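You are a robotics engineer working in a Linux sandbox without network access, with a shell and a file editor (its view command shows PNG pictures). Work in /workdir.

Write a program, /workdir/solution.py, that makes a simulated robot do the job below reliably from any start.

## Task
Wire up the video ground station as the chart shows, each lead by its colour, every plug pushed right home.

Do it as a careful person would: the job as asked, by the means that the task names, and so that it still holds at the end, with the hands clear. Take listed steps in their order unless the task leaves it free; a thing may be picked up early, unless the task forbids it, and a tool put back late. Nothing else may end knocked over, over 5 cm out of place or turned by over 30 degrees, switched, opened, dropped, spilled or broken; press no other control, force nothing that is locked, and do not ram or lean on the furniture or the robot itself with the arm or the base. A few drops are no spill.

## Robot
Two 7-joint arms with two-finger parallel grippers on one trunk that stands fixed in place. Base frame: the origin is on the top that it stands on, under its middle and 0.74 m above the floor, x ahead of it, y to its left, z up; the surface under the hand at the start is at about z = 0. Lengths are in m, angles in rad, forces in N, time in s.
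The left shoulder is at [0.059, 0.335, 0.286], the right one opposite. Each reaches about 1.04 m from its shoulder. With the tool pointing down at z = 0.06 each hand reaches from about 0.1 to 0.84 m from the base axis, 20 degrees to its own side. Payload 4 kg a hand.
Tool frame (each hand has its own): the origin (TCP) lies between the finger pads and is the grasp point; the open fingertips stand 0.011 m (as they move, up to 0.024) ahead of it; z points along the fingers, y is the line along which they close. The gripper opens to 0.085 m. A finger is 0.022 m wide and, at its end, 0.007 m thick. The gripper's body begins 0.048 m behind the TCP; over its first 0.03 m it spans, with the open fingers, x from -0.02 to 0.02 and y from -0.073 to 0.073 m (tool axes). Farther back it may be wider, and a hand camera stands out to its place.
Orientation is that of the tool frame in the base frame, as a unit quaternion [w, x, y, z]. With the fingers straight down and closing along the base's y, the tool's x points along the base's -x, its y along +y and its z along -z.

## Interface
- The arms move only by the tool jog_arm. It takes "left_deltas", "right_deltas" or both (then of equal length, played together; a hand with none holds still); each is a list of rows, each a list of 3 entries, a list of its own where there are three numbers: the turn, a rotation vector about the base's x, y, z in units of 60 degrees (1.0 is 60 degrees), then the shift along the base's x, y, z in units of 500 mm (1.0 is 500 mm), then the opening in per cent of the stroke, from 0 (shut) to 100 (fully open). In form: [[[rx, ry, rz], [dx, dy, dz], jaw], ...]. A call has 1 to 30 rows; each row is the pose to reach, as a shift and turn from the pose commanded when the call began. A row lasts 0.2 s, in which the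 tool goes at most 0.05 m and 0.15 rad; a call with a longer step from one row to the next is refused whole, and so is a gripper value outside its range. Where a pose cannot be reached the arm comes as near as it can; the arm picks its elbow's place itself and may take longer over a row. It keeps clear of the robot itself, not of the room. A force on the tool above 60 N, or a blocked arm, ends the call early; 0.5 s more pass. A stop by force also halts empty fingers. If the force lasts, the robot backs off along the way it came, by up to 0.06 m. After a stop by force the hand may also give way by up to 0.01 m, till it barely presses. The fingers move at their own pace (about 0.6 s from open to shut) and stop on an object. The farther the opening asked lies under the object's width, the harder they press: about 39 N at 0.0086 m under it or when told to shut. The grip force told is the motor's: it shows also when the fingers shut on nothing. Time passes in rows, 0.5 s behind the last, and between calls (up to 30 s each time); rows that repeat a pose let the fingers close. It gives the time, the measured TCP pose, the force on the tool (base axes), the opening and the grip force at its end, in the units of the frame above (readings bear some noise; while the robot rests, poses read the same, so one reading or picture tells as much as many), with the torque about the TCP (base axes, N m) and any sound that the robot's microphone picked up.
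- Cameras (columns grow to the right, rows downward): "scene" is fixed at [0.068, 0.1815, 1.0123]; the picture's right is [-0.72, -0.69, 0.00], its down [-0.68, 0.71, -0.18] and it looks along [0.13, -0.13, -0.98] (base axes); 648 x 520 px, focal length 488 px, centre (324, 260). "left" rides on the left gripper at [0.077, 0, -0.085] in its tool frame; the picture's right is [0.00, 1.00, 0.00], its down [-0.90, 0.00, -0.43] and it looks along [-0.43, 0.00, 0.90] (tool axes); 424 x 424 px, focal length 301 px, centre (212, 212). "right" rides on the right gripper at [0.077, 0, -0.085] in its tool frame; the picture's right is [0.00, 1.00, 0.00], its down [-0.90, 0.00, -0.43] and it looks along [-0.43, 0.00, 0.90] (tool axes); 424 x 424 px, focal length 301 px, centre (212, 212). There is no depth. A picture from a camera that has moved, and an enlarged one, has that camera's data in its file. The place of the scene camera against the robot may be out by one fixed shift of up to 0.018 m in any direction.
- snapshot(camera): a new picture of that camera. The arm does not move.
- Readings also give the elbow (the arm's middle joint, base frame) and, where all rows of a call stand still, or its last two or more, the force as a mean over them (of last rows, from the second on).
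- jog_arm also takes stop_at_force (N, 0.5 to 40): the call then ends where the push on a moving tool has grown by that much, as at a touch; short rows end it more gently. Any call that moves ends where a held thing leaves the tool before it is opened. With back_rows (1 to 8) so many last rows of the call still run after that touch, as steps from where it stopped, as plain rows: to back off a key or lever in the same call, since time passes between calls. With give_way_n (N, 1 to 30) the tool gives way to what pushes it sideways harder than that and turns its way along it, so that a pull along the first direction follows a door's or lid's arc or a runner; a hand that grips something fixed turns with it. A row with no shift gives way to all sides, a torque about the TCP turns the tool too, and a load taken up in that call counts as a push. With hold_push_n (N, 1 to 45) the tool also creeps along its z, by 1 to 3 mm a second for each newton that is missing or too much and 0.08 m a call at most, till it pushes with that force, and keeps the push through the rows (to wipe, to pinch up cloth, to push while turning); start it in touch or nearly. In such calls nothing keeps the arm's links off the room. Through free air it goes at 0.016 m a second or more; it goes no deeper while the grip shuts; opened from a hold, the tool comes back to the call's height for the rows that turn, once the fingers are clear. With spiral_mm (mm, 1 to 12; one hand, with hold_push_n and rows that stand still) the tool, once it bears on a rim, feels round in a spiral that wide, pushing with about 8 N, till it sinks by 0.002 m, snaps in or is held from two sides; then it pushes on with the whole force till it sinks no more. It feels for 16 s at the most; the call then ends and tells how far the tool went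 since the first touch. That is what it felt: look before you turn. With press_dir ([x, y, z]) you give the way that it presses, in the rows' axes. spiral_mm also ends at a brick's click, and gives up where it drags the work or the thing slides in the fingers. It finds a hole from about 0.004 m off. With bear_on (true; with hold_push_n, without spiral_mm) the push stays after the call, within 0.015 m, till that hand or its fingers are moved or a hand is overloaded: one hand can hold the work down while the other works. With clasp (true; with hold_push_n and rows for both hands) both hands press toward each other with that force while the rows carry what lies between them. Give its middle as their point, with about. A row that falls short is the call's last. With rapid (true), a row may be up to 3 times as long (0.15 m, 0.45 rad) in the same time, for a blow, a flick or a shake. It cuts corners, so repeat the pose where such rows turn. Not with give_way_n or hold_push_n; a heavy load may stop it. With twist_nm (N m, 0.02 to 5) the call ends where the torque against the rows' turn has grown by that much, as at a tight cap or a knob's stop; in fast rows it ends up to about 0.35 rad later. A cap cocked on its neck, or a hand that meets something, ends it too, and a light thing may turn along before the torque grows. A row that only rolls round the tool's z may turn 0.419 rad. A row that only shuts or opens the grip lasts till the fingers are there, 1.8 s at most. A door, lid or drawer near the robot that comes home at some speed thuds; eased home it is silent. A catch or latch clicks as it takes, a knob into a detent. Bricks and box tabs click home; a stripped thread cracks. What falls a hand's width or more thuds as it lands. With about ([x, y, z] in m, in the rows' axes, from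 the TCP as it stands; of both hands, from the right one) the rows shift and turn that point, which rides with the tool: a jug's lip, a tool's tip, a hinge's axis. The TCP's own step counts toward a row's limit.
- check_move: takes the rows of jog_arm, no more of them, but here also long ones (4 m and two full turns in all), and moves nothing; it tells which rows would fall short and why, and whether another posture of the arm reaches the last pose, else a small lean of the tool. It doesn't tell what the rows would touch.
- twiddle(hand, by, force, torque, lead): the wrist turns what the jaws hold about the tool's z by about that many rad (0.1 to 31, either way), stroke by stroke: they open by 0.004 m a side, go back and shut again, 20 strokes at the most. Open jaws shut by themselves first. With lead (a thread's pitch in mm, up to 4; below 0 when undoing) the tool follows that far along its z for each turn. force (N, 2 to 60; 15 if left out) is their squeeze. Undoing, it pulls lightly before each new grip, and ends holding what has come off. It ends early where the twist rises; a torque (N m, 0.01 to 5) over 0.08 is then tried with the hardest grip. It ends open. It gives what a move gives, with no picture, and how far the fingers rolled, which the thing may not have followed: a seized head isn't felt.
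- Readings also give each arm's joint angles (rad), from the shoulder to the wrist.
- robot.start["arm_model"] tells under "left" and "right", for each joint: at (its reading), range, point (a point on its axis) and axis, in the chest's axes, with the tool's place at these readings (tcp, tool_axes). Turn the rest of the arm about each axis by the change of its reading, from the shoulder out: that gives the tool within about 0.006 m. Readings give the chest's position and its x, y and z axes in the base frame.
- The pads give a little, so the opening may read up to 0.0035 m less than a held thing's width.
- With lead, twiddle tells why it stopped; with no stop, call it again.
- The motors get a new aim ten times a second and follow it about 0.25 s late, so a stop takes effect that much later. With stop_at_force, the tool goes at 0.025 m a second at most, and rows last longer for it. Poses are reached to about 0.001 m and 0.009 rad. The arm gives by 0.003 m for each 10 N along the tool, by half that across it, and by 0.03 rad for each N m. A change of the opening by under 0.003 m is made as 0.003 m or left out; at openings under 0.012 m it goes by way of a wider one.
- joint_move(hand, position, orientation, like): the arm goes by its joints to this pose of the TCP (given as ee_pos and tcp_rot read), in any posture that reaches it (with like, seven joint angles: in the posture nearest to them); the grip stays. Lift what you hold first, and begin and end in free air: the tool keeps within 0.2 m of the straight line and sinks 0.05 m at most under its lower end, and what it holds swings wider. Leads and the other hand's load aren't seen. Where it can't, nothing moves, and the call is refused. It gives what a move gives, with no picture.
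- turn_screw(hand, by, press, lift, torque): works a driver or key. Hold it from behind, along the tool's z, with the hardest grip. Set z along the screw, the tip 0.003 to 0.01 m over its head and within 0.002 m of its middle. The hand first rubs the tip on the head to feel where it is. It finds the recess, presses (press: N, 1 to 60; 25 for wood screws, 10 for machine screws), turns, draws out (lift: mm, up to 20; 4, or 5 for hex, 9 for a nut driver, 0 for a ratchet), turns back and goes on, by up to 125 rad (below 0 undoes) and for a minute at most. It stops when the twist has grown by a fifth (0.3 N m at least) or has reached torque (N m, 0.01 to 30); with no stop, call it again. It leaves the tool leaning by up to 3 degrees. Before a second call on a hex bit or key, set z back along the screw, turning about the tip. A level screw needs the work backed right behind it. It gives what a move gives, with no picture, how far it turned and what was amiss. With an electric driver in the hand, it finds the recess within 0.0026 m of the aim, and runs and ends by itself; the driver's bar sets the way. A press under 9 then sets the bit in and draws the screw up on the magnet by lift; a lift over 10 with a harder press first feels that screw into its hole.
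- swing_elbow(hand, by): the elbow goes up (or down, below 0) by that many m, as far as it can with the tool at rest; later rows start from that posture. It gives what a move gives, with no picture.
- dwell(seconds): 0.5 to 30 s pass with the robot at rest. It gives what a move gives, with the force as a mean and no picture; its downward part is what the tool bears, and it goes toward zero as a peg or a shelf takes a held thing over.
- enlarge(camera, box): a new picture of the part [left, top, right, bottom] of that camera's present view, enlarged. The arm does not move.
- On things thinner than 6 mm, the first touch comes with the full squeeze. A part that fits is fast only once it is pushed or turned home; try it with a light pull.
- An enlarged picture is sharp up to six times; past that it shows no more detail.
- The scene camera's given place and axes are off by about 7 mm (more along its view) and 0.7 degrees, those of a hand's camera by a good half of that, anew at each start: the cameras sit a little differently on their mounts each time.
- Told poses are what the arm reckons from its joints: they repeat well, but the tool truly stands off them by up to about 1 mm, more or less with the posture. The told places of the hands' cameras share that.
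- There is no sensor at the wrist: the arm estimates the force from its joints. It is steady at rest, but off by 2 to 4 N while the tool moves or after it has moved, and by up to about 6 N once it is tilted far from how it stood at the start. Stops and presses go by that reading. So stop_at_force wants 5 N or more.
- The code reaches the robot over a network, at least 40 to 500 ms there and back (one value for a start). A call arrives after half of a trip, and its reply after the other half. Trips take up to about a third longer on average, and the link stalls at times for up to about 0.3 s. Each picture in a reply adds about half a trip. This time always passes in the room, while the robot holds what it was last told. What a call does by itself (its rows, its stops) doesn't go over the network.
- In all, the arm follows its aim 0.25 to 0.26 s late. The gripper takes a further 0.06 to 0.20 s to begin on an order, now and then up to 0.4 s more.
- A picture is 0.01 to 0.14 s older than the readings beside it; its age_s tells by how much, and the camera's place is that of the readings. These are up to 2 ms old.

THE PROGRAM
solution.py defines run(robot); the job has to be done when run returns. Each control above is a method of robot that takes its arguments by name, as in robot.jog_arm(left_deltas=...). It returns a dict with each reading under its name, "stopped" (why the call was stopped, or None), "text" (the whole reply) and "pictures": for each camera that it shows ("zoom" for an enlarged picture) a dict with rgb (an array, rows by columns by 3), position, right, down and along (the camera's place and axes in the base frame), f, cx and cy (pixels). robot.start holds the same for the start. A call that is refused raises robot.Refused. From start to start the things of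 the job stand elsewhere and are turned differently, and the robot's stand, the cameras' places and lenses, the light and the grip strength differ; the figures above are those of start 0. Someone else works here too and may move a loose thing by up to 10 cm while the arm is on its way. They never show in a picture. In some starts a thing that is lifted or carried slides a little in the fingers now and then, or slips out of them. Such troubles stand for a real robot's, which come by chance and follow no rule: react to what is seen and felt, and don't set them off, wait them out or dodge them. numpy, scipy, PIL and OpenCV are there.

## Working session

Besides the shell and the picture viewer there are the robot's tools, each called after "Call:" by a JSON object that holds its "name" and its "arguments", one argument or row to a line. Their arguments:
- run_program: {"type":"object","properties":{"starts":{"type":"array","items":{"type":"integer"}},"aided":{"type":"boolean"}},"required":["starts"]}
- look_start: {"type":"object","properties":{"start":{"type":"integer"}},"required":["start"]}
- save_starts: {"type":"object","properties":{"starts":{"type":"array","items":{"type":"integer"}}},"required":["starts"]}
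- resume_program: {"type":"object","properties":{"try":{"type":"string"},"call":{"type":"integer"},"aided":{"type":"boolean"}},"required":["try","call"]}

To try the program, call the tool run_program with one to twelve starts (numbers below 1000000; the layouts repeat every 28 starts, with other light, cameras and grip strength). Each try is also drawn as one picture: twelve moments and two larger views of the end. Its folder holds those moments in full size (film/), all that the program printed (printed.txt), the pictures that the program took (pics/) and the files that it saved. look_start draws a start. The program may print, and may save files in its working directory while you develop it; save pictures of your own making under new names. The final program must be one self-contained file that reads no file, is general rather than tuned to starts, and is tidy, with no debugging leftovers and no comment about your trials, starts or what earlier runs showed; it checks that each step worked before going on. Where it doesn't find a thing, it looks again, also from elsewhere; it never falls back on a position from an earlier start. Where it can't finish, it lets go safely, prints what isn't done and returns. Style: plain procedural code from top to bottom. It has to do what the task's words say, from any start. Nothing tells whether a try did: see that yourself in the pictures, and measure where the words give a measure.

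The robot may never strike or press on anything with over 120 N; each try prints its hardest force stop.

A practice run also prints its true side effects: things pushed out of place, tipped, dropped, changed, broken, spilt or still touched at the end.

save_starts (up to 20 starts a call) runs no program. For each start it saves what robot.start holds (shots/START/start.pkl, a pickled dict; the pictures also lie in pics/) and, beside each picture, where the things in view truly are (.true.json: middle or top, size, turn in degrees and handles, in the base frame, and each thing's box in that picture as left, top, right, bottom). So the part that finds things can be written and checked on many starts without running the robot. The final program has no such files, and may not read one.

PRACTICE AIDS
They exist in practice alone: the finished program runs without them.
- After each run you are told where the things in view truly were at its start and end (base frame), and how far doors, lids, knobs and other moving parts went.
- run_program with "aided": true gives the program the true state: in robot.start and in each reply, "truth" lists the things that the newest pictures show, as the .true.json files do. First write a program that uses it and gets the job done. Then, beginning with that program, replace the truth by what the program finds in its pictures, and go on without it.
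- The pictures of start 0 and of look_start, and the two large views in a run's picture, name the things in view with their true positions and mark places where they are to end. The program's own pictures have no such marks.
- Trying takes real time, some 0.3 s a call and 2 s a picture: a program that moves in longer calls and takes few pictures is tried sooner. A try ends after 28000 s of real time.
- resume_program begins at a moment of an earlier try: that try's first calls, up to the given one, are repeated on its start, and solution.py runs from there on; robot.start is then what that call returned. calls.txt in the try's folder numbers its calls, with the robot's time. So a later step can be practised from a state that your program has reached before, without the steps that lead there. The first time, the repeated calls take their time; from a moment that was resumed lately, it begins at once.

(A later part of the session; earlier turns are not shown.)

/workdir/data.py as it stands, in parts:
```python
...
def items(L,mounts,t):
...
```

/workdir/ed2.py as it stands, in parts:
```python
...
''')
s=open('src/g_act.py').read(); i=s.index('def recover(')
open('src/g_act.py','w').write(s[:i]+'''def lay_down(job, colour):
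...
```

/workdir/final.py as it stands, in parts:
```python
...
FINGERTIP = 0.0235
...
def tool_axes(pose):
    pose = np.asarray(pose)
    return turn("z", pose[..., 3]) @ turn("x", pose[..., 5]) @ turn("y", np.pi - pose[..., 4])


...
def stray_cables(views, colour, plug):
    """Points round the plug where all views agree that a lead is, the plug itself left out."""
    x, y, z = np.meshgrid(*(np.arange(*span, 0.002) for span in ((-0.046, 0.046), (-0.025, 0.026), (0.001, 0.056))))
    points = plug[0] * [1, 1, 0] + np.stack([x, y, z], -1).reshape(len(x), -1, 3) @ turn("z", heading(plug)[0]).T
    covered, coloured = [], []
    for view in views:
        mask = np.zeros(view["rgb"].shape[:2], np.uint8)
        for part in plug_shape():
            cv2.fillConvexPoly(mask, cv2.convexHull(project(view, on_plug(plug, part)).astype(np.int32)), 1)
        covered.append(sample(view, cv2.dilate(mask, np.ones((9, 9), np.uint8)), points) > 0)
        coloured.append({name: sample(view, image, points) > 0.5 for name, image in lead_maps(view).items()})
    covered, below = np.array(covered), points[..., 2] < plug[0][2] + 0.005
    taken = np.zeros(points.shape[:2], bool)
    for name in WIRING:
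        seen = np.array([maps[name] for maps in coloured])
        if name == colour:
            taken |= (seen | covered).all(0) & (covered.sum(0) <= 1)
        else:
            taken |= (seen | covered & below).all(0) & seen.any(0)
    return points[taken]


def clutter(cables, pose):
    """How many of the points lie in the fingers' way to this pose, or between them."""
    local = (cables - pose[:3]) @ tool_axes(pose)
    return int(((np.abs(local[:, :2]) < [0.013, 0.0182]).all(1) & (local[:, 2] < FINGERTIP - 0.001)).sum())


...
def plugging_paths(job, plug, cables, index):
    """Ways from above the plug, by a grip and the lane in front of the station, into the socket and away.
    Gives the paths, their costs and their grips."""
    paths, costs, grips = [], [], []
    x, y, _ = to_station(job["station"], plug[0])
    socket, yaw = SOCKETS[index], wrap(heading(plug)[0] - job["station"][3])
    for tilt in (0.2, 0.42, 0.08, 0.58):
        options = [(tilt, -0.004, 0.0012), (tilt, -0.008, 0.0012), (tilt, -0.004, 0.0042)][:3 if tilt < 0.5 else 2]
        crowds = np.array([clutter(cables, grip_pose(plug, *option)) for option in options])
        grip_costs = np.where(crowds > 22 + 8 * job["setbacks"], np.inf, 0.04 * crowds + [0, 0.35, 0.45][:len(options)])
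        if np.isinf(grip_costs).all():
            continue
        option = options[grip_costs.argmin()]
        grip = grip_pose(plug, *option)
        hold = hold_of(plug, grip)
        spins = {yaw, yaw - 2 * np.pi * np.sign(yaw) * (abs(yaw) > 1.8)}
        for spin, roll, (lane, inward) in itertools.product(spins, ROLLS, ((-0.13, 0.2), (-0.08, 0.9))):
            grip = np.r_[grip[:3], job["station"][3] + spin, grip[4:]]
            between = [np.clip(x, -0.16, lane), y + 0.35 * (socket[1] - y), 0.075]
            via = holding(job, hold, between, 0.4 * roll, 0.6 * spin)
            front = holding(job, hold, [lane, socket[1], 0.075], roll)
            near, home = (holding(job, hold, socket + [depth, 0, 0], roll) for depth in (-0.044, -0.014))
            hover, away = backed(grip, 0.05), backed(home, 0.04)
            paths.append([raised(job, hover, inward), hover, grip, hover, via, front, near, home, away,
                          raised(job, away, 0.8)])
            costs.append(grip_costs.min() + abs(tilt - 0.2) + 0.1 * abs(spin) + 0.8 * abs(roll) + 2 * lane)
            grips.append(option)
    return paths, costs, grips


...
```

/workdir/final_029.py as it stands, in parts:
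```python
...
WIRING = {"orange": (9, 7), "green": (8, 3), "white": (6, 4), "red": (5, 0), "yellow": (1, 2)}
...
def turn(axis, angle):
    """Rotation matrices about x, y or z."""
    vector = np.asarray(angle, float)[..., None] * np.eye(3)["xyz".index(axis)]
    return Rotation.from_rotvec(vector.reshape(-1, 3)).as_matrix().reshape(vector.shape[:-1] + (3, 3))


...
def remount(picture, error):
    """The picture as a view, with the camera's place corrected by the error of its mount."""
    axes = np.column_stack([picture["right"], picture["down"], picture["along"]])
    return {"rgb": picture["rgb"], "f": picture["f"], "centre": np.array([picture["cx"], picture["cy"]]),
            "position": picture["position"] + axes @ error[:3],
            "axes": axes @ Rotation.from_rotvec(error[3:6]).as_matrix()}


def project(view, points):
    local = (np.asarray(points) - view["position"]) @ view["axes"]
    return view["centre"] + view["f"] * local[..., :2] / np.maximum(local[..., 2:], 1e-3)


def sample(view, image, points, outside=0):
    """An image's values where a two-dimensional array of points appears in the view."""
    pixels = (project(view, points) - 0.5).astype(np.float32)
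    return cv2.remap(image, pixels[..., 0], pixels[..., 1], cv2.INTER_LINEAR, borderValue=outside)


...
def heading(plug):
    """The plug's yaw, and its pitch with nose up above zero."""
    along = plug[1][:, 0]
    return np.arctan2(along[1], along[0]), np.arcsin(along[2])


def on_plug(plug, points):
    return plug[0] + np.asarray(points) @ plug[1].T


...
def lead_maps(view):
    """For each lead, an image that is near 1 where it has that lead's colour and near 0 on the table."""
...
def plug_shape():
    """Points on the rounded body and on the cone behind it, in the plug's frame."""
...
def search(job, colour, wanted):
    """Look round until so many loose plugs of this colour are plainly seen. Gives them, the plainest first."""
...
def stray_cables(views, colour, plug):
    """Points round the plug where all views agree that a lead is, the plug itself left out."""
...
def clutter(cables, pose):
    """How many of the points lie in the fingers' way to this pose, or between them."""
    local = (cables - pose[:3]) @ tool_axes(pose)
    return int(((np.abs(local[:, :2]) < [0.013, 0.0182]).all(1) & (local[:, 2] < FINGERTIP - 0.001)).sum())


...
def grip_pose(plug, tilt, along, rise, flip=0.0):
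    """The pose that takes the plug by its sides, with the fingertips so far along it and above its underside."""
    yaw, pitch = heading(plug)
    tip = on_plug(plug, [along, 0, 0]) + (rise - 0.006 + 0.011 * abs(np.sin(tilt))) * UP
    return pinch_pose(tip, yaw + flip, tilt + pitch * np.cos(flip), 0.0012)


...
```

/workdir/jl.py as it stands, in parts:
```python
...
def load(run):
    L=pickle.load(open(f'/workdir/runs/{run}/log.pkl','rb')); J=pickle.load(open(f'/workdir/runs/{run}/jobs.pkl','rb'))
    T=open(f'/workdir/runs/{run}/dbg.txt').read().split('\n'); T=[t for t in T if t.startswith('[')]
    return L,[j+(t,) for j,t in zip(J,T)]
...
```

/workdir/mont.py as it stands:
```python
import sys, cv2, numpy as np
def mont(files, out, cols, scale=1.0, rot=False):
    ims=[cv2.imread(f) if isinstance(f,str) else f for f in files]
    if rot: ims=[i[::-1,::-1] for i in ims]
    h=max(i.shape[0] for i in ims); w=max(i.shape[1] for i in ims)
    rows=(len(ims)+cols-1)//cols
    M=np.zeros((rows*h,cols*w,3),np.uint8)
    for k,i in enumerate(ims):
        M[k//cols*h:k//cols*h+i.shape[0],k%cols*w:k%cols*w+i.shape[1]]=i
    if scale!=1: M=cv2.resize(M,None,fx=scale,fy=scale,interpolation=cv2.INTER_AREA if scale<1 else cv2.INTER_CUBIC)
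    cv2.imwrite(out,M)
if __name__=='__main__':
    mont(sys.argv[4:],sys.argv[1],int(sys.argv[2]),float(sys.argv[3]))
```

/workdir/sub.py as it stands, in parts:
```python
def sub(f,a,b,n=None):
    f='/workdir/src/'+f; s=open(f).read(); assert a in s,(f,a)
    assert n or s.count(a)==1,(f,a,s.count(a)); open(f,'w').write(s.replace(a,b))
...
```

```bash
cd /workdir && cat > sc.py <<'E'
import sys,pickle,glob,cv2,numpy as np,re
from multiprocessing import Pool
import final_029 as F
from final_029 import *
def stray2(views, colour, plug, top=0.07):
    x, y, z = np.meshgrid(*(np.arange(*span, 0.002) for span in ((-0.046, 0.046), (-0.025, 0.026), (0.001, top))))
    points = plug[0] * [1, 1, 0] + np.stack([x, y, z], -1).reshape(len(x), -1, 3) @ turn("z", heading(plug)[0]).T
    covered, coloured, outside = [], [], []
    for view in views:
        mask = np.zeros(view["rgb"].shape[:2], np.uint8)
        for part in plug_shape():
            cv2.fillConvexPoly(mask, cv2.convexHull(project(view, on_plug(plug, part)).astype(np.int32)), 1)
        covered.append(sample(view, cv2.dilate(mask, np.ones((9, 9), np.uint8)), points) > 0)
        outside.append(sample(view, 0 * mask, points, 1) > 0)
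        coloured.append({name: sample(view, image, points) > 0.5 for name, image in lead_maps(view).items()})
    covered, outside, below = np.array(covered), np.array(outside), points[..., 2] < plug[0][2] + 0.005
    taken = np.zeros(points.shape[:2], bool)
    for name in WIRING:
        seen = np.array([maps[name] for maps in coloured])
        if name == colour:
            taken |= (seen | covered | outside).all(0) & ((covered | outside).sum(0) <= 1)
        else:
            taken |= (seen | covered & below).all(0) & seen.any(0) | (seen | outside).all(0) & (seen.sum(0) >= 2)
    return points[taken]
def cases(r):
    L=pickle.load(open(r+'/log.pkl','rb')); J=pickle.load(open(r+'/jobs.pkl','rb')); D=open(r+'/dbg.txt').read().split('\n')
    for n,tag,job,tables,plug in J:
        if tag!='measure' or plug is None: continue
        k=[i for i,s in enumerate(D) if s.startswith(f'[{n}] measure')][0]
        colour=D[k].split()[2]
        if float(D[k].split()[4])<=0.6: continue
        idx=[i for i in range(n-6,n+1) if L[i][0]=='enlarge'][-3:]
        views=[]
        for i in idx:
            p=dict(L[i][2]['pictures']['zoom']); p['rgb']=cv2.imdecode(p['rgb'],1)
            views.append(dict(remount(p,job['mounts'][job['hand']]),table=tables[job['hand']]))
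        nxt=[]
        for s in D[k+1:]:
            if re.match(r'\[\d+\] (measure|search)',s): break
            nxt.append(s)
        yield n,colour,plug,views,nxt
def one(r):
    out=[]
    for n,colour,plug,views,nxt in cases(r):
        a,b=F.stray_cables(views,colour,plug),stray2(views,colour,plug)
        opts=[(t,al,ri) for t in (0.2,0.42,0.08,0.58) for al,ri in ((-0.004,0.0012),(-0.008,0.0012))]
        ca=[clutter(a,grip_pose(plug,*o)) for o in opts]; cb=[clutter(b,grip_pose(plug,*o)) for o in opts]
        tr=[s.split(']')[1][:60] for s in nxt if 'TROUBLE' in s]
        g=[re.search(r"\(([0-9.]+, [-0-9.]+, [0-9.]+)\)",s) for s in nxt if 'plug_in' in s]; g=[x.group(1) for x in g if x]
        out.append((r[5:],n,colour,ca,cb,g,tr))
    return out
if __name__=='__main__':
    rs=[r for p in sys.argv[1:] for r in sorted(glob.glob('runs/'+p))]
    with Pool(4) as P: R=sum(P.map(one,rs),[])
    print(len(R))
    for x in R:
        if x[3]!=x[4] or x[6]: print(*x)
E
nproc; time python sc.py '018_*' '020_*' '025_*' 2>&1 | cut -c1-220
```

```text
2
459
018_start308 265 red [33, 24, 22, 22, 46, 36, 19, 25] [42, 33, 31, 31, 51, 45, 21, 26] ['0.2, -0.004, 0.0042'] []
018_start308 326 yellow [0, 0, 0, 0, 0, 0, 0, 2] [44, 55, 56, 54, 15, 34, 39, 24] ['0.2, -0.004, 0.0012'] []
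018_start309 106 orange [0, 0, 0, 0, 0, 0, 0, 1] [0, 0, 1, 1, 0, 0, 1, 2] ['0.2, -0.004, 0.0012'] []
018_start309 340 yellow [0, 0, 0, 4, 0, 0, 0, 7] [0, 0, 13, 41, 0, 0, 70, 101] ['0.2, -0.004, 0.0012'] []
018_start315 294 yellow [0, 0, 0, 0, 0, 0, 0, 0] [0, 0, 0, 0, 0, 0, 0, 1] ['0.2, -0.004, 0.0012'] []
018_start315 328 yellow [0, 0, 0, 3, 0, 0, 2, 4] [31, 64, 81, 84, 0, 17, 83, 78] ['0.2, -0.004, 0.0012'] []
018_start316 203 white [0, 0, 0, 0, 0, 0, 0, 0] [0, 0, 0, 1, 0, 0, 1, 1] ['0.2, -0.004, 0.0012'] []
018_start317 418 yellow [0, 0, 0, 2, 0, 0, 2, 4] [7, 29, 43, 45, 0, 0, 45, 46] ['0.2, -0.004, 0.0012'] []
018_start319 46 red [0, 0, 0, 0, 0, 0, 0, 0] [0, 0, 0, 0, 0, 0, 0, 2] [] []
018_start327 67 red [24, 34, 47, 47, 14, 22, 47, 47] [24, 40, 57, 58, 14, 22, 58, 58] [] []
018_start327 264 red [14, 19, 16, 22, 16, 24, 16, 24] [14, 19, 16, 22, 16, 24, 16, 26] ['0.2, -0.004, 0.0012'] []
018_start327 344 yellow [170, 320, 259, 412, 131, 262, 353, 464] [170, 320, 259, 419, 131, 262, 381, 544] [] []
018_start332 129 green [0, 0, 0, 0, 0, 0, 0, 1] [0, 0, 0, 0, 0, 0, 1, 2] ['0.42, -0.004, 0.0012'] []
018_start335 169 red [0, 0, 0, 0, 0, 0, 0, 0] [0, 0, 0, 1, 0, 0, 1, 1] [] []
018_start335 231 orange [0, 0, 0, 0, 0, 0, 0, 0] [0, 0, 1, 2, 0, 0, 3, 4] ['0.42, -0.004, 0.0012'] []
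018_start335 326 green [63, 87, 70, 91, 56, 79, 77, 91] [63, 87, 70, 91, 56, 79, 80, 103] [] []
018_start335 412 white [23, 23, 23, 25, 11, 21, 23, 24] [30, 42, 64, 81, 11, 27, 88, 99] ['0.08, -0.004, 0.0012'] []
018_start335 561 yellow [218, 348, 346, 437, 136, 251, 406, 475] [229, 361, 374, 465, 136, 257, 432, 497] [] []
018_start335 623 yellow [47, 111, 95, 162, 26, 84, 130, 189] [58, 164, 270, 363, 26, 90, 334, 393] [] [' TROUBLE yellow no hand can get at the yellow lead']
018_start335 651 yellow [66, 137, 118, 175, 43, 104, 151, 200] [118, 233, 267, 334, 43, 127, 310, 346] ['0.08, -0.004, 0.0012'] [' TROUBLE yellow the fingers met something on the way down']
018_start335 685 yellow [9, 16, 12, 17, 9, 15, 12, 17] [9, 16, 12, 17, 9, 15, 12, 17] [] [' TROUBLE yellow no hand can get at the yellow lead']
018_start335 712 yellow [38, 103, 89, 151, 16, 67, 120, 172] [101, 225, 300, 380, 18, 92, 350, 380] ['0.08, -0.004, 0.0012'] []
018_start335 746 yellow [0, 0, 0, 3, 0, 0, 1, 6] [0, 3, 60, 89, 0, 0, 105, 111] ['0.2, -0.004, 0.0012'] []
020_start338 64 red [27, 26, 26, 26, 18, 24, 24, 14] [44, 48, 48, 48, 18, 27, 43, 23] [] []
020_start338 276 red [0, 0, 0, 0, 0, 0, 0, 0] [0, 0, 17, 25, 0, 0, 37, 44] ['0.2, -0.004, 0.0012'] []
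020_start338 309 red [2, 12, 4, 12, 2, 12, 5, 20] [2, 12, 14, 23, 2, 12, 16, 31] ['0.2, -0.004, 0.0012'] [' TROUBLE red the fingers did not close on the plug alone']
020_start338 327 red [5, 16, 6, 21, 5, 16, 10, 26] [5, 16, 23, 44, 5, 16, 33, 50] ['0.2, -0.004, 0.0012'] [' TROUBLE red the fingers did not close on the plug alone']
020_start338 345 red [7, 17, 9, 18, 7, 17, 13, 25] [7, 17, 31, 40, 7, 17, 35, 47] ['0.2, -0.004, 0.0012'] [' TROUBLE red the fingers did not close on the plug alone']
020_start340 259 red [194, 160, 124, 116, 270, 205, 108, 93] [194, 160, 126, 118, 273, 205, 110, 95] [] []
020_start340 374 yellow [0, 0, 0, 1, 0, 0, 0, 3] [97, 130, 161, 159, 38, 71, 140, 107] ['0.2, -0.004, 0.0012'] []
020_start346 248 white [0, 0, 0, 0, 0, 0, 0, 1] [0, 0, 0, 1, 0, 0, 1, 2] ['0.2, -0.004, 0.0012'] []
020_start346 373 yellow [0, 0, 0, 0, 0, 0, 0, 2] [0, 0, 0, 0, 0, 0, 26, 54] ['0.2, -0.004, 0.0012'] []
020_start348 86 orange [0, 0, 0, 0, 0, 0, 0, 0] [0, 0, 0, 2, 0, 0, 2, 5] ['0.42, -0.004, 0.0012'] []
020_start348 258 white [0, 0, 0, 0, 0, 0, 0, 2] [0, 0, 1, 2, 0, 0, 3, 5] ['0.2, -0.004, 0.0012'] []
020_start349 235 white [0, 0, 0, 1, 0, 0, 0, 2] [0, 0, 1, 2, 0, 0, 1, 3] ['0.2, -0.004, 0.0012'] []
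020_start349 274 red [0, 0, 0, 2, 0, 0, 0, 5] [0, 0, 0, 2, 0, 0, 0, 5] ['0.2, -0.004, 0.0012'] [' TROUBLE red the hand fell short of its goal']
020_start349 305 red [193, 187, 161, 144, 209, 211, 147, 142] [193, 187, 161, 146, 209, 211, 150, 145] [] []
020_start349 342 red [31, 53, 40, 53, 22, 48, 42, 54] [31, 53, 40, 53, 22, 48, 49, 65] [] []
020_start349 429 yellow [35, 57, 64, 85, 2, 35, 98, 130] [85, 143, 228, 283, 6, 51, 305, 332] ['0.08, -0.004, 0.0012'] []
020_start350 208 white [0, 0, 0, 0, 0, 0, 0, 0] [0, 0, 0, 1, 0, 0, 1, 2] ['0.2, -0.004, 0.0012'] []
020_start350 321 yellow [0, 0, 0, 0, 0, 0, 0, 0] [0, 0, 0, 0, 0, 0, 0, 4] ['0.08, -0.004, 0.0012'] []
020_start355 66 red [26, 41, 51, 51, 12, 20, 51, 50] [26, 49, 64, 64, 12, 20, 64, 63] [] []
020_start355 226 white [0, 0, 0, 1, 0, 0, 0, 2] [0, 0, 1, 3, 0, 0, 2, 4] ['0.2, -0.004, 0.0012'] []
020_start355 267 red [12, 14, 9, 11, 16, 20, 8, 12] [12, 14, 9, 11, 16, 20, 11, 24] ['0.2, -0.004, 0.0012'] []
020_start355 332 yellow [339, 362, 340, 316, 306, 360, 289, 243] [354, 377, 355, 325, 321, 375, 289, 244] [] []
020_start355 338 yellow [16, 46, 38, 141, 12, 36, 165, 277] [16, 46, 38, 144, 12, 36, 169, 282] ['0.42, -0.004, 0.0042'] [' TROUBLE yellow the fingers met something on the way down']
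020_start355 364 yellow [186, 230, 211, 235, 130, 211, 206, 207] [226, 270, 251, 263, 168, 251, 211, 216] [] []
020_start355 370 yellow [0, 0, 24, 78, 0, 0, 99, 145] [0, 0, 28, 85, 0, 0, 133, 203] ['0.2, -0.004, 0.0012'] []
020_start355 399 yellow [0, 0, 0, 5, 0, 0, 1, 7] [0, 0, 12, 32, 0, 0, 44, 68] ['0.2, -0.004, 0.0012'] []
020_start357 373 yellow [0, 0, 0, 0, 0, 0, 0, 2] [36, 61, 71, 72, 0, 21, 70, 63] ['0.2, -0.004, 0.0012'] []
020_start362 42 yellow [0, 0, 0, 0, 0, 0, 0, 0] [0, 0, 0, 0, 0, 0, 1, 5] [] []
020_start362 207 white [0, 0, 0, 0, 0, 0, 0, 0] [2, 2, 2, 2, 1, 1, 1, 0] [] []
020_start362 268 white [0, 0, 0, 0, 0, 0, 0, 0] [0, 0, 0, 1, 0, 0, 1, 1] ['0.2, -0.004, 0.0012'] []
020_start362 297 red [162, 145, 112, 105, 206, 171, 106, 99] [162, 145, 112, 105, 209, 172, 106, 99] [] []
020_start362 303 red [0, 0, 0, 0, 0, 0, 0, 0] [0, 0, 5, 24, 0, 0, 39, 53] ['0.2, -0.004, 0.0012'] []
020_start362 336 red [92, 120, 116, 120, 76, 103, 116, 116] [117, 145, 139, 156, 99, 128, 157, 170] [] []
020_start362 364 red [9, 14, 10, 15, 8, 14, 11, 16] [9, 14, 10, 22, 8, 14, 23, 42] [] []
020_start362 451 yellow [0, 0, 0, 2, 0, 0, 2, 4] [3, 22, 31, 33, 0, 0, 33, 33] ['0.08, -0.004, 0.0012'] []
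025_start401 425 yellow [0, 0, 0, 3, 0, 0, 3, 10] [0, 0, 1, 15, 0, 0, 21, 32] ['0.2, -0.004, 0.0012'] []
025_start402 352 red [39, 33, 25, 20, 52, 45, 23, 21] [40, 34, 26, 20, 53, 46, 23, 21] ['0.2, -0.004, 0.0042'] []
025_start404 122 orange [0, 0, 0, 0, 0, 0, 0, 0] [0, 0, 0, 1, 0, 0, 3, 3] ['0.42, -0.004, 0.0012'] []
025_start404 384 red [0, 0, 0, 0, 0, 0, 0, 0] [0, 0, 2, 3, 0, 0, 4, 5] ['0.2, -0.004, 0.0012'] []
025_start404 451 yellow [17, 13, 10, 7, 18, 14, 2, 11] [50, 46, 68, 61, 45, 47, 33, 38] ['0.2, -0.004, 0.0012'] [' TROUBLE yellow the fingers met something on the way down']
025_start404 468 yellow [0, 0, 6, 17, 0, 0, 18, 28] [0, 0, 11, 24, 0, 0, 44, 68] ['0.2, -0.004, 0.0012'] []
025_start407 304 yellow [0, 0, 0, 0, 0, 0, 0, 0] [0, 0, 6, 6, 0, 0, 6, 6] [] []
025_start407 345 yellow [28, 28, 28, 27, 24, 29, 21, 10] [87, 116, 165, 163, 40, 68, 146, 116] ['0.08, -0.004, 0.0042'] []
025_start411 68 red [22, 40, 53, 53, 15, 22, 53, 53] [22, 45, 59, 59, 15, 22, 59, 59] [] []
025_start411 261 red [14, 21, 16, 21, 14, 22, 16, 24] [14, 21, 16, 21, 14, 22, 21, 38] ['0.2, -0.004, 0.0012'] []
025_start411 350 yellow [629, 618, 568, 522, 633, 659, 532, 481] [629, 618, 571, 534, 633, 659, 560, 511] [] []
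025_start411 357 yellow [173, 287, 268, 434, 138, 231, 393, 524] [173, 287, 268, 434, 138, 231, 399, 566] [] []
025_start411 418 yellow [0, 2, 2, 8, 0, 0, 6, 21] [8, 19, 30, 41, 0, 0, 49, 82] ['0.2, -0.004, 0.0012'] []
025_start412 376 yellow [0, 1, 0, 3, 0, 0, 1, 5] [2, 20, 41, 55, 0, 0, 61, 69] ['0.2, -0.004, 0.0012'] []
025_start418 220 white [0, 0, 0, 0, 0, 0, 0, 0] [2, 3, 3, 3, 0, 0, 3, 1] [] []
025_start418 311 red [0, 0, 0, 0, 0, 0, 0, 0] [0, 0, 29, 49, 0, 0, 62, 78] ['0.2, -0.004, 0.0012'] []
025_start418 344 red [60, 87, 76, 102, 53, 83, 93, 117] [86, 113, 79, 102, 79, 109, 93, 117] [] []
025_start418 415 red [14, 13, 9, 5, 20, 21, 8, 5] [14, 13, 17, 13, 20, 21, 16, 13] ['0.08, -0.004, 0.0042'] []
025_start418 483 yellow [83, 69, 48, 57, 102, 88, 40, 58] [169, 166, 135, 132, 184, 169, 97, 101] [] []
025_start420 256 red [242, 254, 246, 255, 211, 234, 236, 261] [289, 301, 289, 287, 244, 281, 248, 277] [] []
025_start420 343 yellow [0, 0, 0, 0, 0, 0, 0, 3] [93, 123, 162, 158, 40, 72, 138, 105] ['0.2, -0.004, 0.0012'] []
025_start423 324 yellow [0, 0, 0, 5, 0, 0, 7, 22] [0, 8, 32, 58, 0, 0, 86, 130] ['0.2, -0.004, 0.0012'] []
025_start429 478 yellow [75, 57, 33, 34, 89, 86, 20, 32] [179, 179, 185, 185, 158, 177, 152, 150] [] []
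real	1m24.227s
user	2m27.822s
sys	0m12.798s
```

```bash
cd /workdir && python - <<'E'
import sc,pickle,cv2,numpy as np
from mont import mont
from final_029 import *
rows=[[],[],[]]
for r,m in (('018_start308',326),('018_start315',328),('020_start340',374),('020_start357',373),('025_start404',451),('025_start407',345),('025_start420',343)):
    L=pickle.load(open('runs/'+r+'/log.pkl','rb'))
    for n,colour,plug,views,nxt in sc.cases('runs/'+r):
        if n!=m: continue
        b=sc.stray2(views,colour,plug,0.09)
        q=(b-plug[0]*[1,1,0])@turn('z',heading(plug)[0])
        im=np.full((424,424,3),255,np.uint8)
        for p in q[np.argsort(q[:,2])]:
            c=cv2.applyColorMap(np.uint8([[p[2]/0.09*255]]),cv2.COLORMAP_JET)[0,0].tolist()
            cv2.circle(im,(int(212-p[1]*4000),int(212-p[0]*4000)),4,c,-1)
        cv2.rectangle(im,(212-24,212-56),(212+24,212+56),(0,0,0),1); cv2.putText(im,r[9:],(4,28),0,1,(0,0,0),2)
        rows[0].append(im)
        idx=[i for i in range(n+1,n+30) if L[i][0]=='enlarge'][:2]
        for k,i in enumerate(idx): rows[k+1].append(cv2.resize(cv2.imdecode(L[i][2]['pictures']['zoom']['rgb'],1)[::-1,::-1,::-1].copy(),(424,424)))
mont(sum(rows,[]),'v/a.png',7,0.6)
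E
```

```text
(no output)
```

View /workdir/v/a.png

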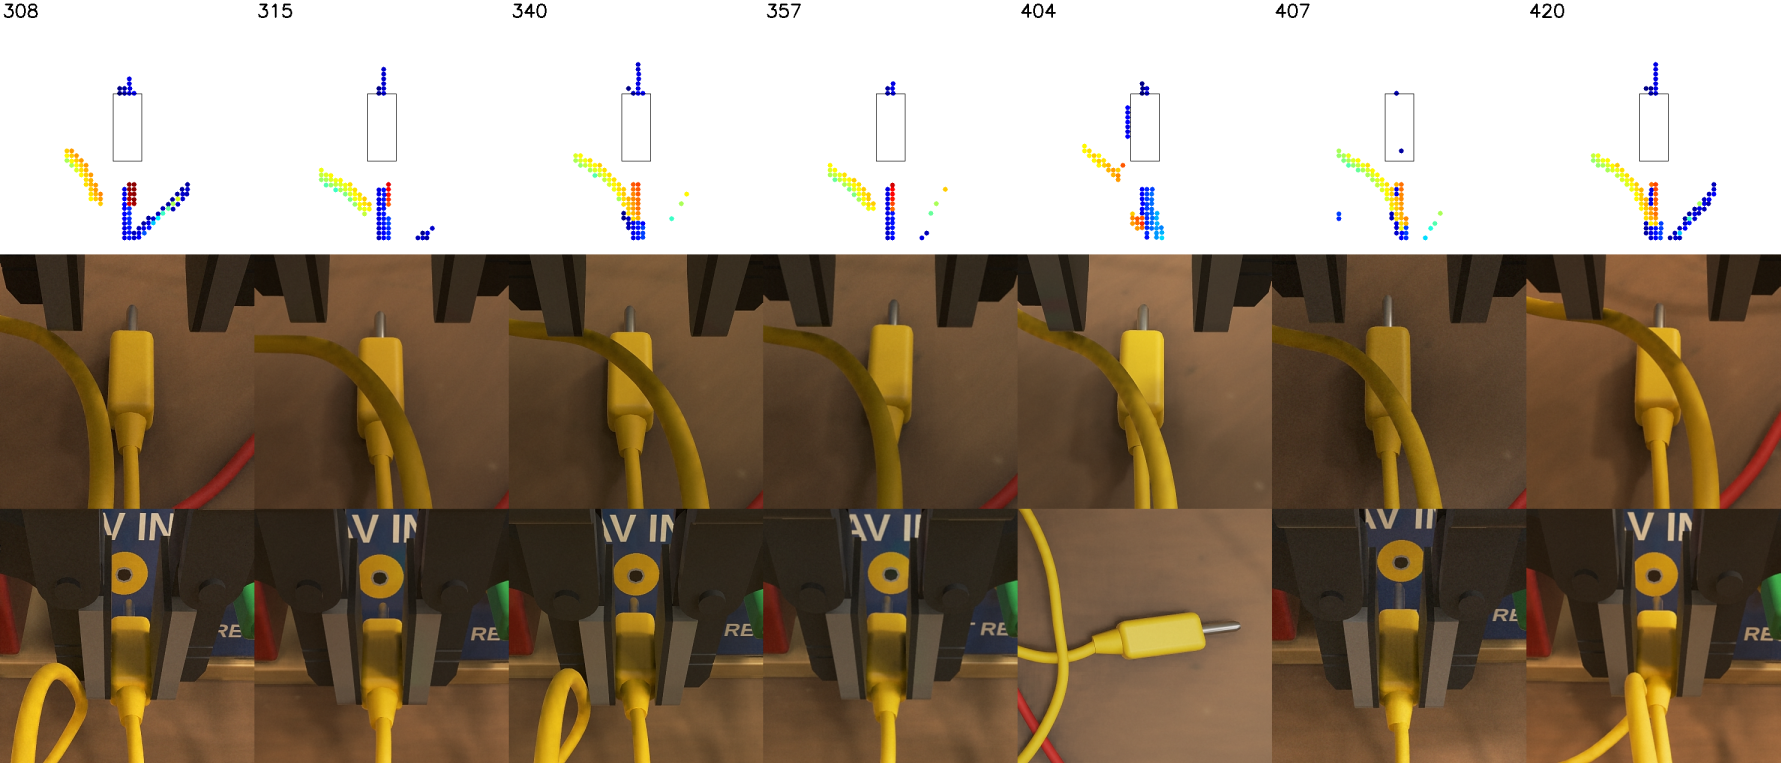

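```bash
cd /workdir && cp -r src src_029 && python - <<'E'
from sub import sub,swap
f='src/f_find.py'
sub(f,'''    """Points round the plug where all views agree that a lead is, the plug itself left out."""
    x, y, z = np.meshgrid(*(np.arange(*span, 0.002) for span in ((-0.046, 0.046), (-0.025, 0.026), (0.001, 0.056))))''',
'''    """Points round the plug where the views that show them agree that a lead is, the plug itself left out."""
    x, y, z = np.meshgrid(*(np.arange(*span, 0.002) for span in ((-0.046, 0.046), (-0.025, 0.026), (0.001, 0.07))))''')
sub(f,'''    covered, coloured = [], []
''','''    covered, outside, coloured = [], [], []
''')
sub(f,'''        coloured.append({name''','''        outside.append(sample(view, 0 * mask, points, 1) > 0)
        coloured.append({name''')
sub(f,'''    covered, below = np.array(covered), points[..., 2] < plug[0][2] + 0.005''','''    covered, outside, below = np.array(covered), np.array(outside), points[..., 2] < plug[0][2] + 0.005''')
sub(f,'''            taken |= (seen | covered).all(0) & (covered.sum(0) <= 1)
        else:
            taken |= (seen | covered & below).all(0) & seen.any(0)
''','''            taken |= (seen | covered | outside).all(0) & ((covered | outside).sum(0) <= 1)
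        else:
            taken |= (seen | covered & below).all(0) & seen.any(0) | (seen | outside).all(0) & (seen.sum(0) > 1)
''')
sub(f,'''def clutter(cables, pose):
    """How many of the points lie in the fingers' way to this pose, or between them."""
    local = (cables - pose[:3]) @ tool_axes(pose)
''','''def clutter(cables, pose, ahead=0.0):
    """How many of the points lie between the fingers or in their way to this pose, if they come from so far ahead."""
    local = (cables - pose[:3]) @ tool_axes(pose)
    local[:, 0] += ahead * np.interp(FINGERTIP - local[:, 2], [0.022, 0.05], [0, 1])
''')
f='src/g_act.py'
sub(f,'''        crowds = np.array([clutter(cables, grip_pose(plug, *option)) for option in options])
        grip_costs = np.where(crowds > 22 + 8 * job["setbacks"], np.inf, 0.04 * crowds + [0, 0.35, 0.45][:len(options)])
''','''        crowds = np.array([[clutter(cables, grip_pose(plug, *option), ahead) for option in options]
                           for ahead in (0.0, AHEAD)])
        grip_costs = np.where(crowds > 22 + 8 * job["setbacks"], np.inf, 0.04 * crowds + [0, 0.35, 0.45][:len(options)])
''')
E
bash final.sh; cat > sc2.py <<'E'
import sc,glob,sys
from sc import *
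import final as G
def one(r):
    out=[]
    for n,colour,plug,views,nxt in cases(r):
        a,b=F.stray_cables(views,colour,plug),G.stray_cables(views,colour,plug)
        opts=[(t,-0.004,0.0012) for t in (0.2,0.42,0.08)]
        ca=[F.clutter(a,grip_pose(plug,*o)) for o in opts]; cb=[[G.clutter(b,grip_pose(plug,*o),ah) for o in opts] for ah in (0,0.02,0.03)]
        tr=[s.split(']')[1][:60] for s in nxt if 'TROUBLE' in s]
        out.append((r[5:],n,colour,ca,cb,tr))
    return out
if __name__=='__main__':
    rs=[r for p in sys.argv[1:] for r in sorted(glob.glob('runs/'+p))]
    with Pool(2) as P: R=sum(P.map(one,rs),[])
    for x in R:
        if np.max(x[4])>8: print(*x)
E
python sc2.py '018_*' '020_*' '025_*' 2>&1 | cut -c1-150 | sed 's/_start/ /; s/, / /g'
```

```text
1379 final.py
multiprocessing.pool.RemoteTraceback: 
"""
Traceback (most recent call last):
  File "/workdir/sc2.py" line 9 in one
    ca=[F.clutter(a,grip_pose(plug,*o)) for o in opts]; cb=[[G.clutter(b,grip_pose(plug,*o),ah) for o in opts] for ah in (0,0.02,0.03)]
                                                             ~~~~~~~~~^^^^^^^^^^^^^^^^^^^^^^^^^
TypeError: clutter() takes 2 positional arguments but 3 were given
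"""

The above exception was the direct cause of the following exception:

Traceback (most recent call last):
  File "/workdir/sc2.py" line 15 in <module>
    with Pool(2) as P: R=sum(P.map(one,rs),[])
                             ~~~~~^^^^^^^^
TypeError: clutter() takes 2 positional arguments but 3 were givenTraceback (most recent call last):
  File "<stdin>", line 3, in <module>
  File "/workdir/sub.py", line 2, in sub
    f='/workdir/src/'+f; s=open(f).read(); assert a in s,(f,a)
                           ~~~~^^^
FileNotFoundError: [Errno 2] No such file or directory: '/workdir/src/src/f_find.py'
```

```bash
cd /workdir && cat sub.py; sed -n '/^def path_strain/,$p' src/b_plan.py
```

```text
def sub(f,a,b,n=None):
    f='/workdir/src/'+f; s=open(f).read(); assert a in s,(f,a)
    assert n or s.count(a)==1,(f,a,s.count(a)); open(f,'w').write(s.replace(a,b))
def swap(f,a,b,new):
    s=open('/workdir/src/'+f).read(); i=s.index(a); j=s.index(b,i+1); open('/workdir/src/'+f,'w').write(s[:i]+new+s[j:])
def path_strain(job, hand, joints, paths):
    """The worst strain when the arm, from these postures, follows these paths of poses."""
    worst = np.zeros(len(joints))
    for leg in range(1, paths.shape[1]):
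        way = paths[:, leg] - paths[:, leg - 1]
        count = int(max(np.abs(way[:, :3]).max() / 0.025, np.abs(way[:, 3:]).max() / 0.12)) + 1
        for k in range(1, count + 1):
            live = np.flatnonzero(worst < 1)
            if not len(live):
                return worst
            poses = paths[live, leg - 1] + way[live] * k / count
            joints = joints.copy()
            for _ in range(2):
                joints[live], error = step_towards(job, hand, joints[live], poses)
            worst[live] = np.max([worst[live], strain(job, hand, joints[live]), error > 0.03], 0)
    return worst


def swing_strain(job, hand, start, ends):
    """The worst strain on the straight way in joint space, with the fingers well above the table."""
    worst = np.zeros(len(ends))
    for k in np.linspace(0.05, 0.95, 19):
        joints = start + (ends - start) * k
        low = forward(job, hand, joints)[0][:, 2] < 0.09
        worst = np.max([worst, strain(job, hand, joints, min(0.016, 0.08 * k)), low], 0)
    return worst


def postures(job, hand, poses):
    """Joint angles that reach the poses with the elbow in various places, and the pose that each belongs to."""
    side = 1 if hand == "right" else -1
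    leans = np.array([-1.3, -0.8, -0.35, 0.1, 0.6, 1.2])
    which = np.repeat(np.arange(len(poses)), len(leans))
    lean = np.tile(leans, len(poses)) * side
    shoulder = job["chest"] + job["model"][hand]["point"][1]
    wrist = (poses[:, :3] - 0.309 * tool_axes(poses)[..., 2] - shoulder)[which]
    heading = np.arctan2(wrist[:, 1], wrist[:, 0])
    joints = np.tile([0.0, 0.45, 0.0, 1.7, 0.0, 1.0, 0.0], (len(which), 1))
    joints[:, 0], joints[:, 2] = side * (heading + lean), side * lean
    joints[:, 6] = np.pi + side * (poses[which, 3] - heading)
    for _ in range(16):
        joints, error = step_towards(job, hand, joints, poses[which])
    return wrap(joints[error < 0.002]), which[error < 0.002]


def plan(job, paths, costs, hands=HANDS):
    """The cheapest way to follow one of the paths: (index of the path, hand, postures to swing through).
    After setbacks the costs are blurred, so that the same thing is not tried over and over."""
    paths, costs = np.array(paths), costs + 0.4 * np.clip(job["setbacks"] - 1, 0, 3) * job["dice"].random(len(costs))
    best, best_cost = None, np.inf
    for batch, hand in itertools.product(np.split(costs.argsort(), range(40, len(costs), 40)), hands):
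        if not len(batch) or costs[batch[0]] > best_cost - 0.2:
            break
        joints, which = postures(job, hand, paths[batch, 0])
        roomy = strain(job, hand, joints, 0.018) < 1
        if not roomy.any():
            continue
        joints, which = joints[roomy], batch[which[roomy]]
        worst = np.maximum(strain(job, hand, joints, 0.018), path_strain(job, hand, joints, paths[which]))
        joints, which, worst = joints[worst < 1], which[worst < 1], worst[worst < 1]
        if not len(which):
            continue
        now = job["joints"][hand]
        direct = swing_strain(job, hand, now, joints) < 1
        by_home = (swing_strain(job, hand, HOME, joints) < 1) & (swing_strain(job, hand, now, HOME[None]) < 1)
        cost = costs[which] + worst ** 2 + 0.03 * np.abs(joints - now).sum(1) + 0.15 * (hand != job["hand"])
        cost += np.where(direct, 0, np.where(by_home, 0.2, np.inf))
        k = cost.argmin()
        if cost[k] < best_cost:
            best, best_cost = (which[k], hand, [joints[k]] if direct[k] else [HOME, joints[k]]), cost[k]
    return best
```

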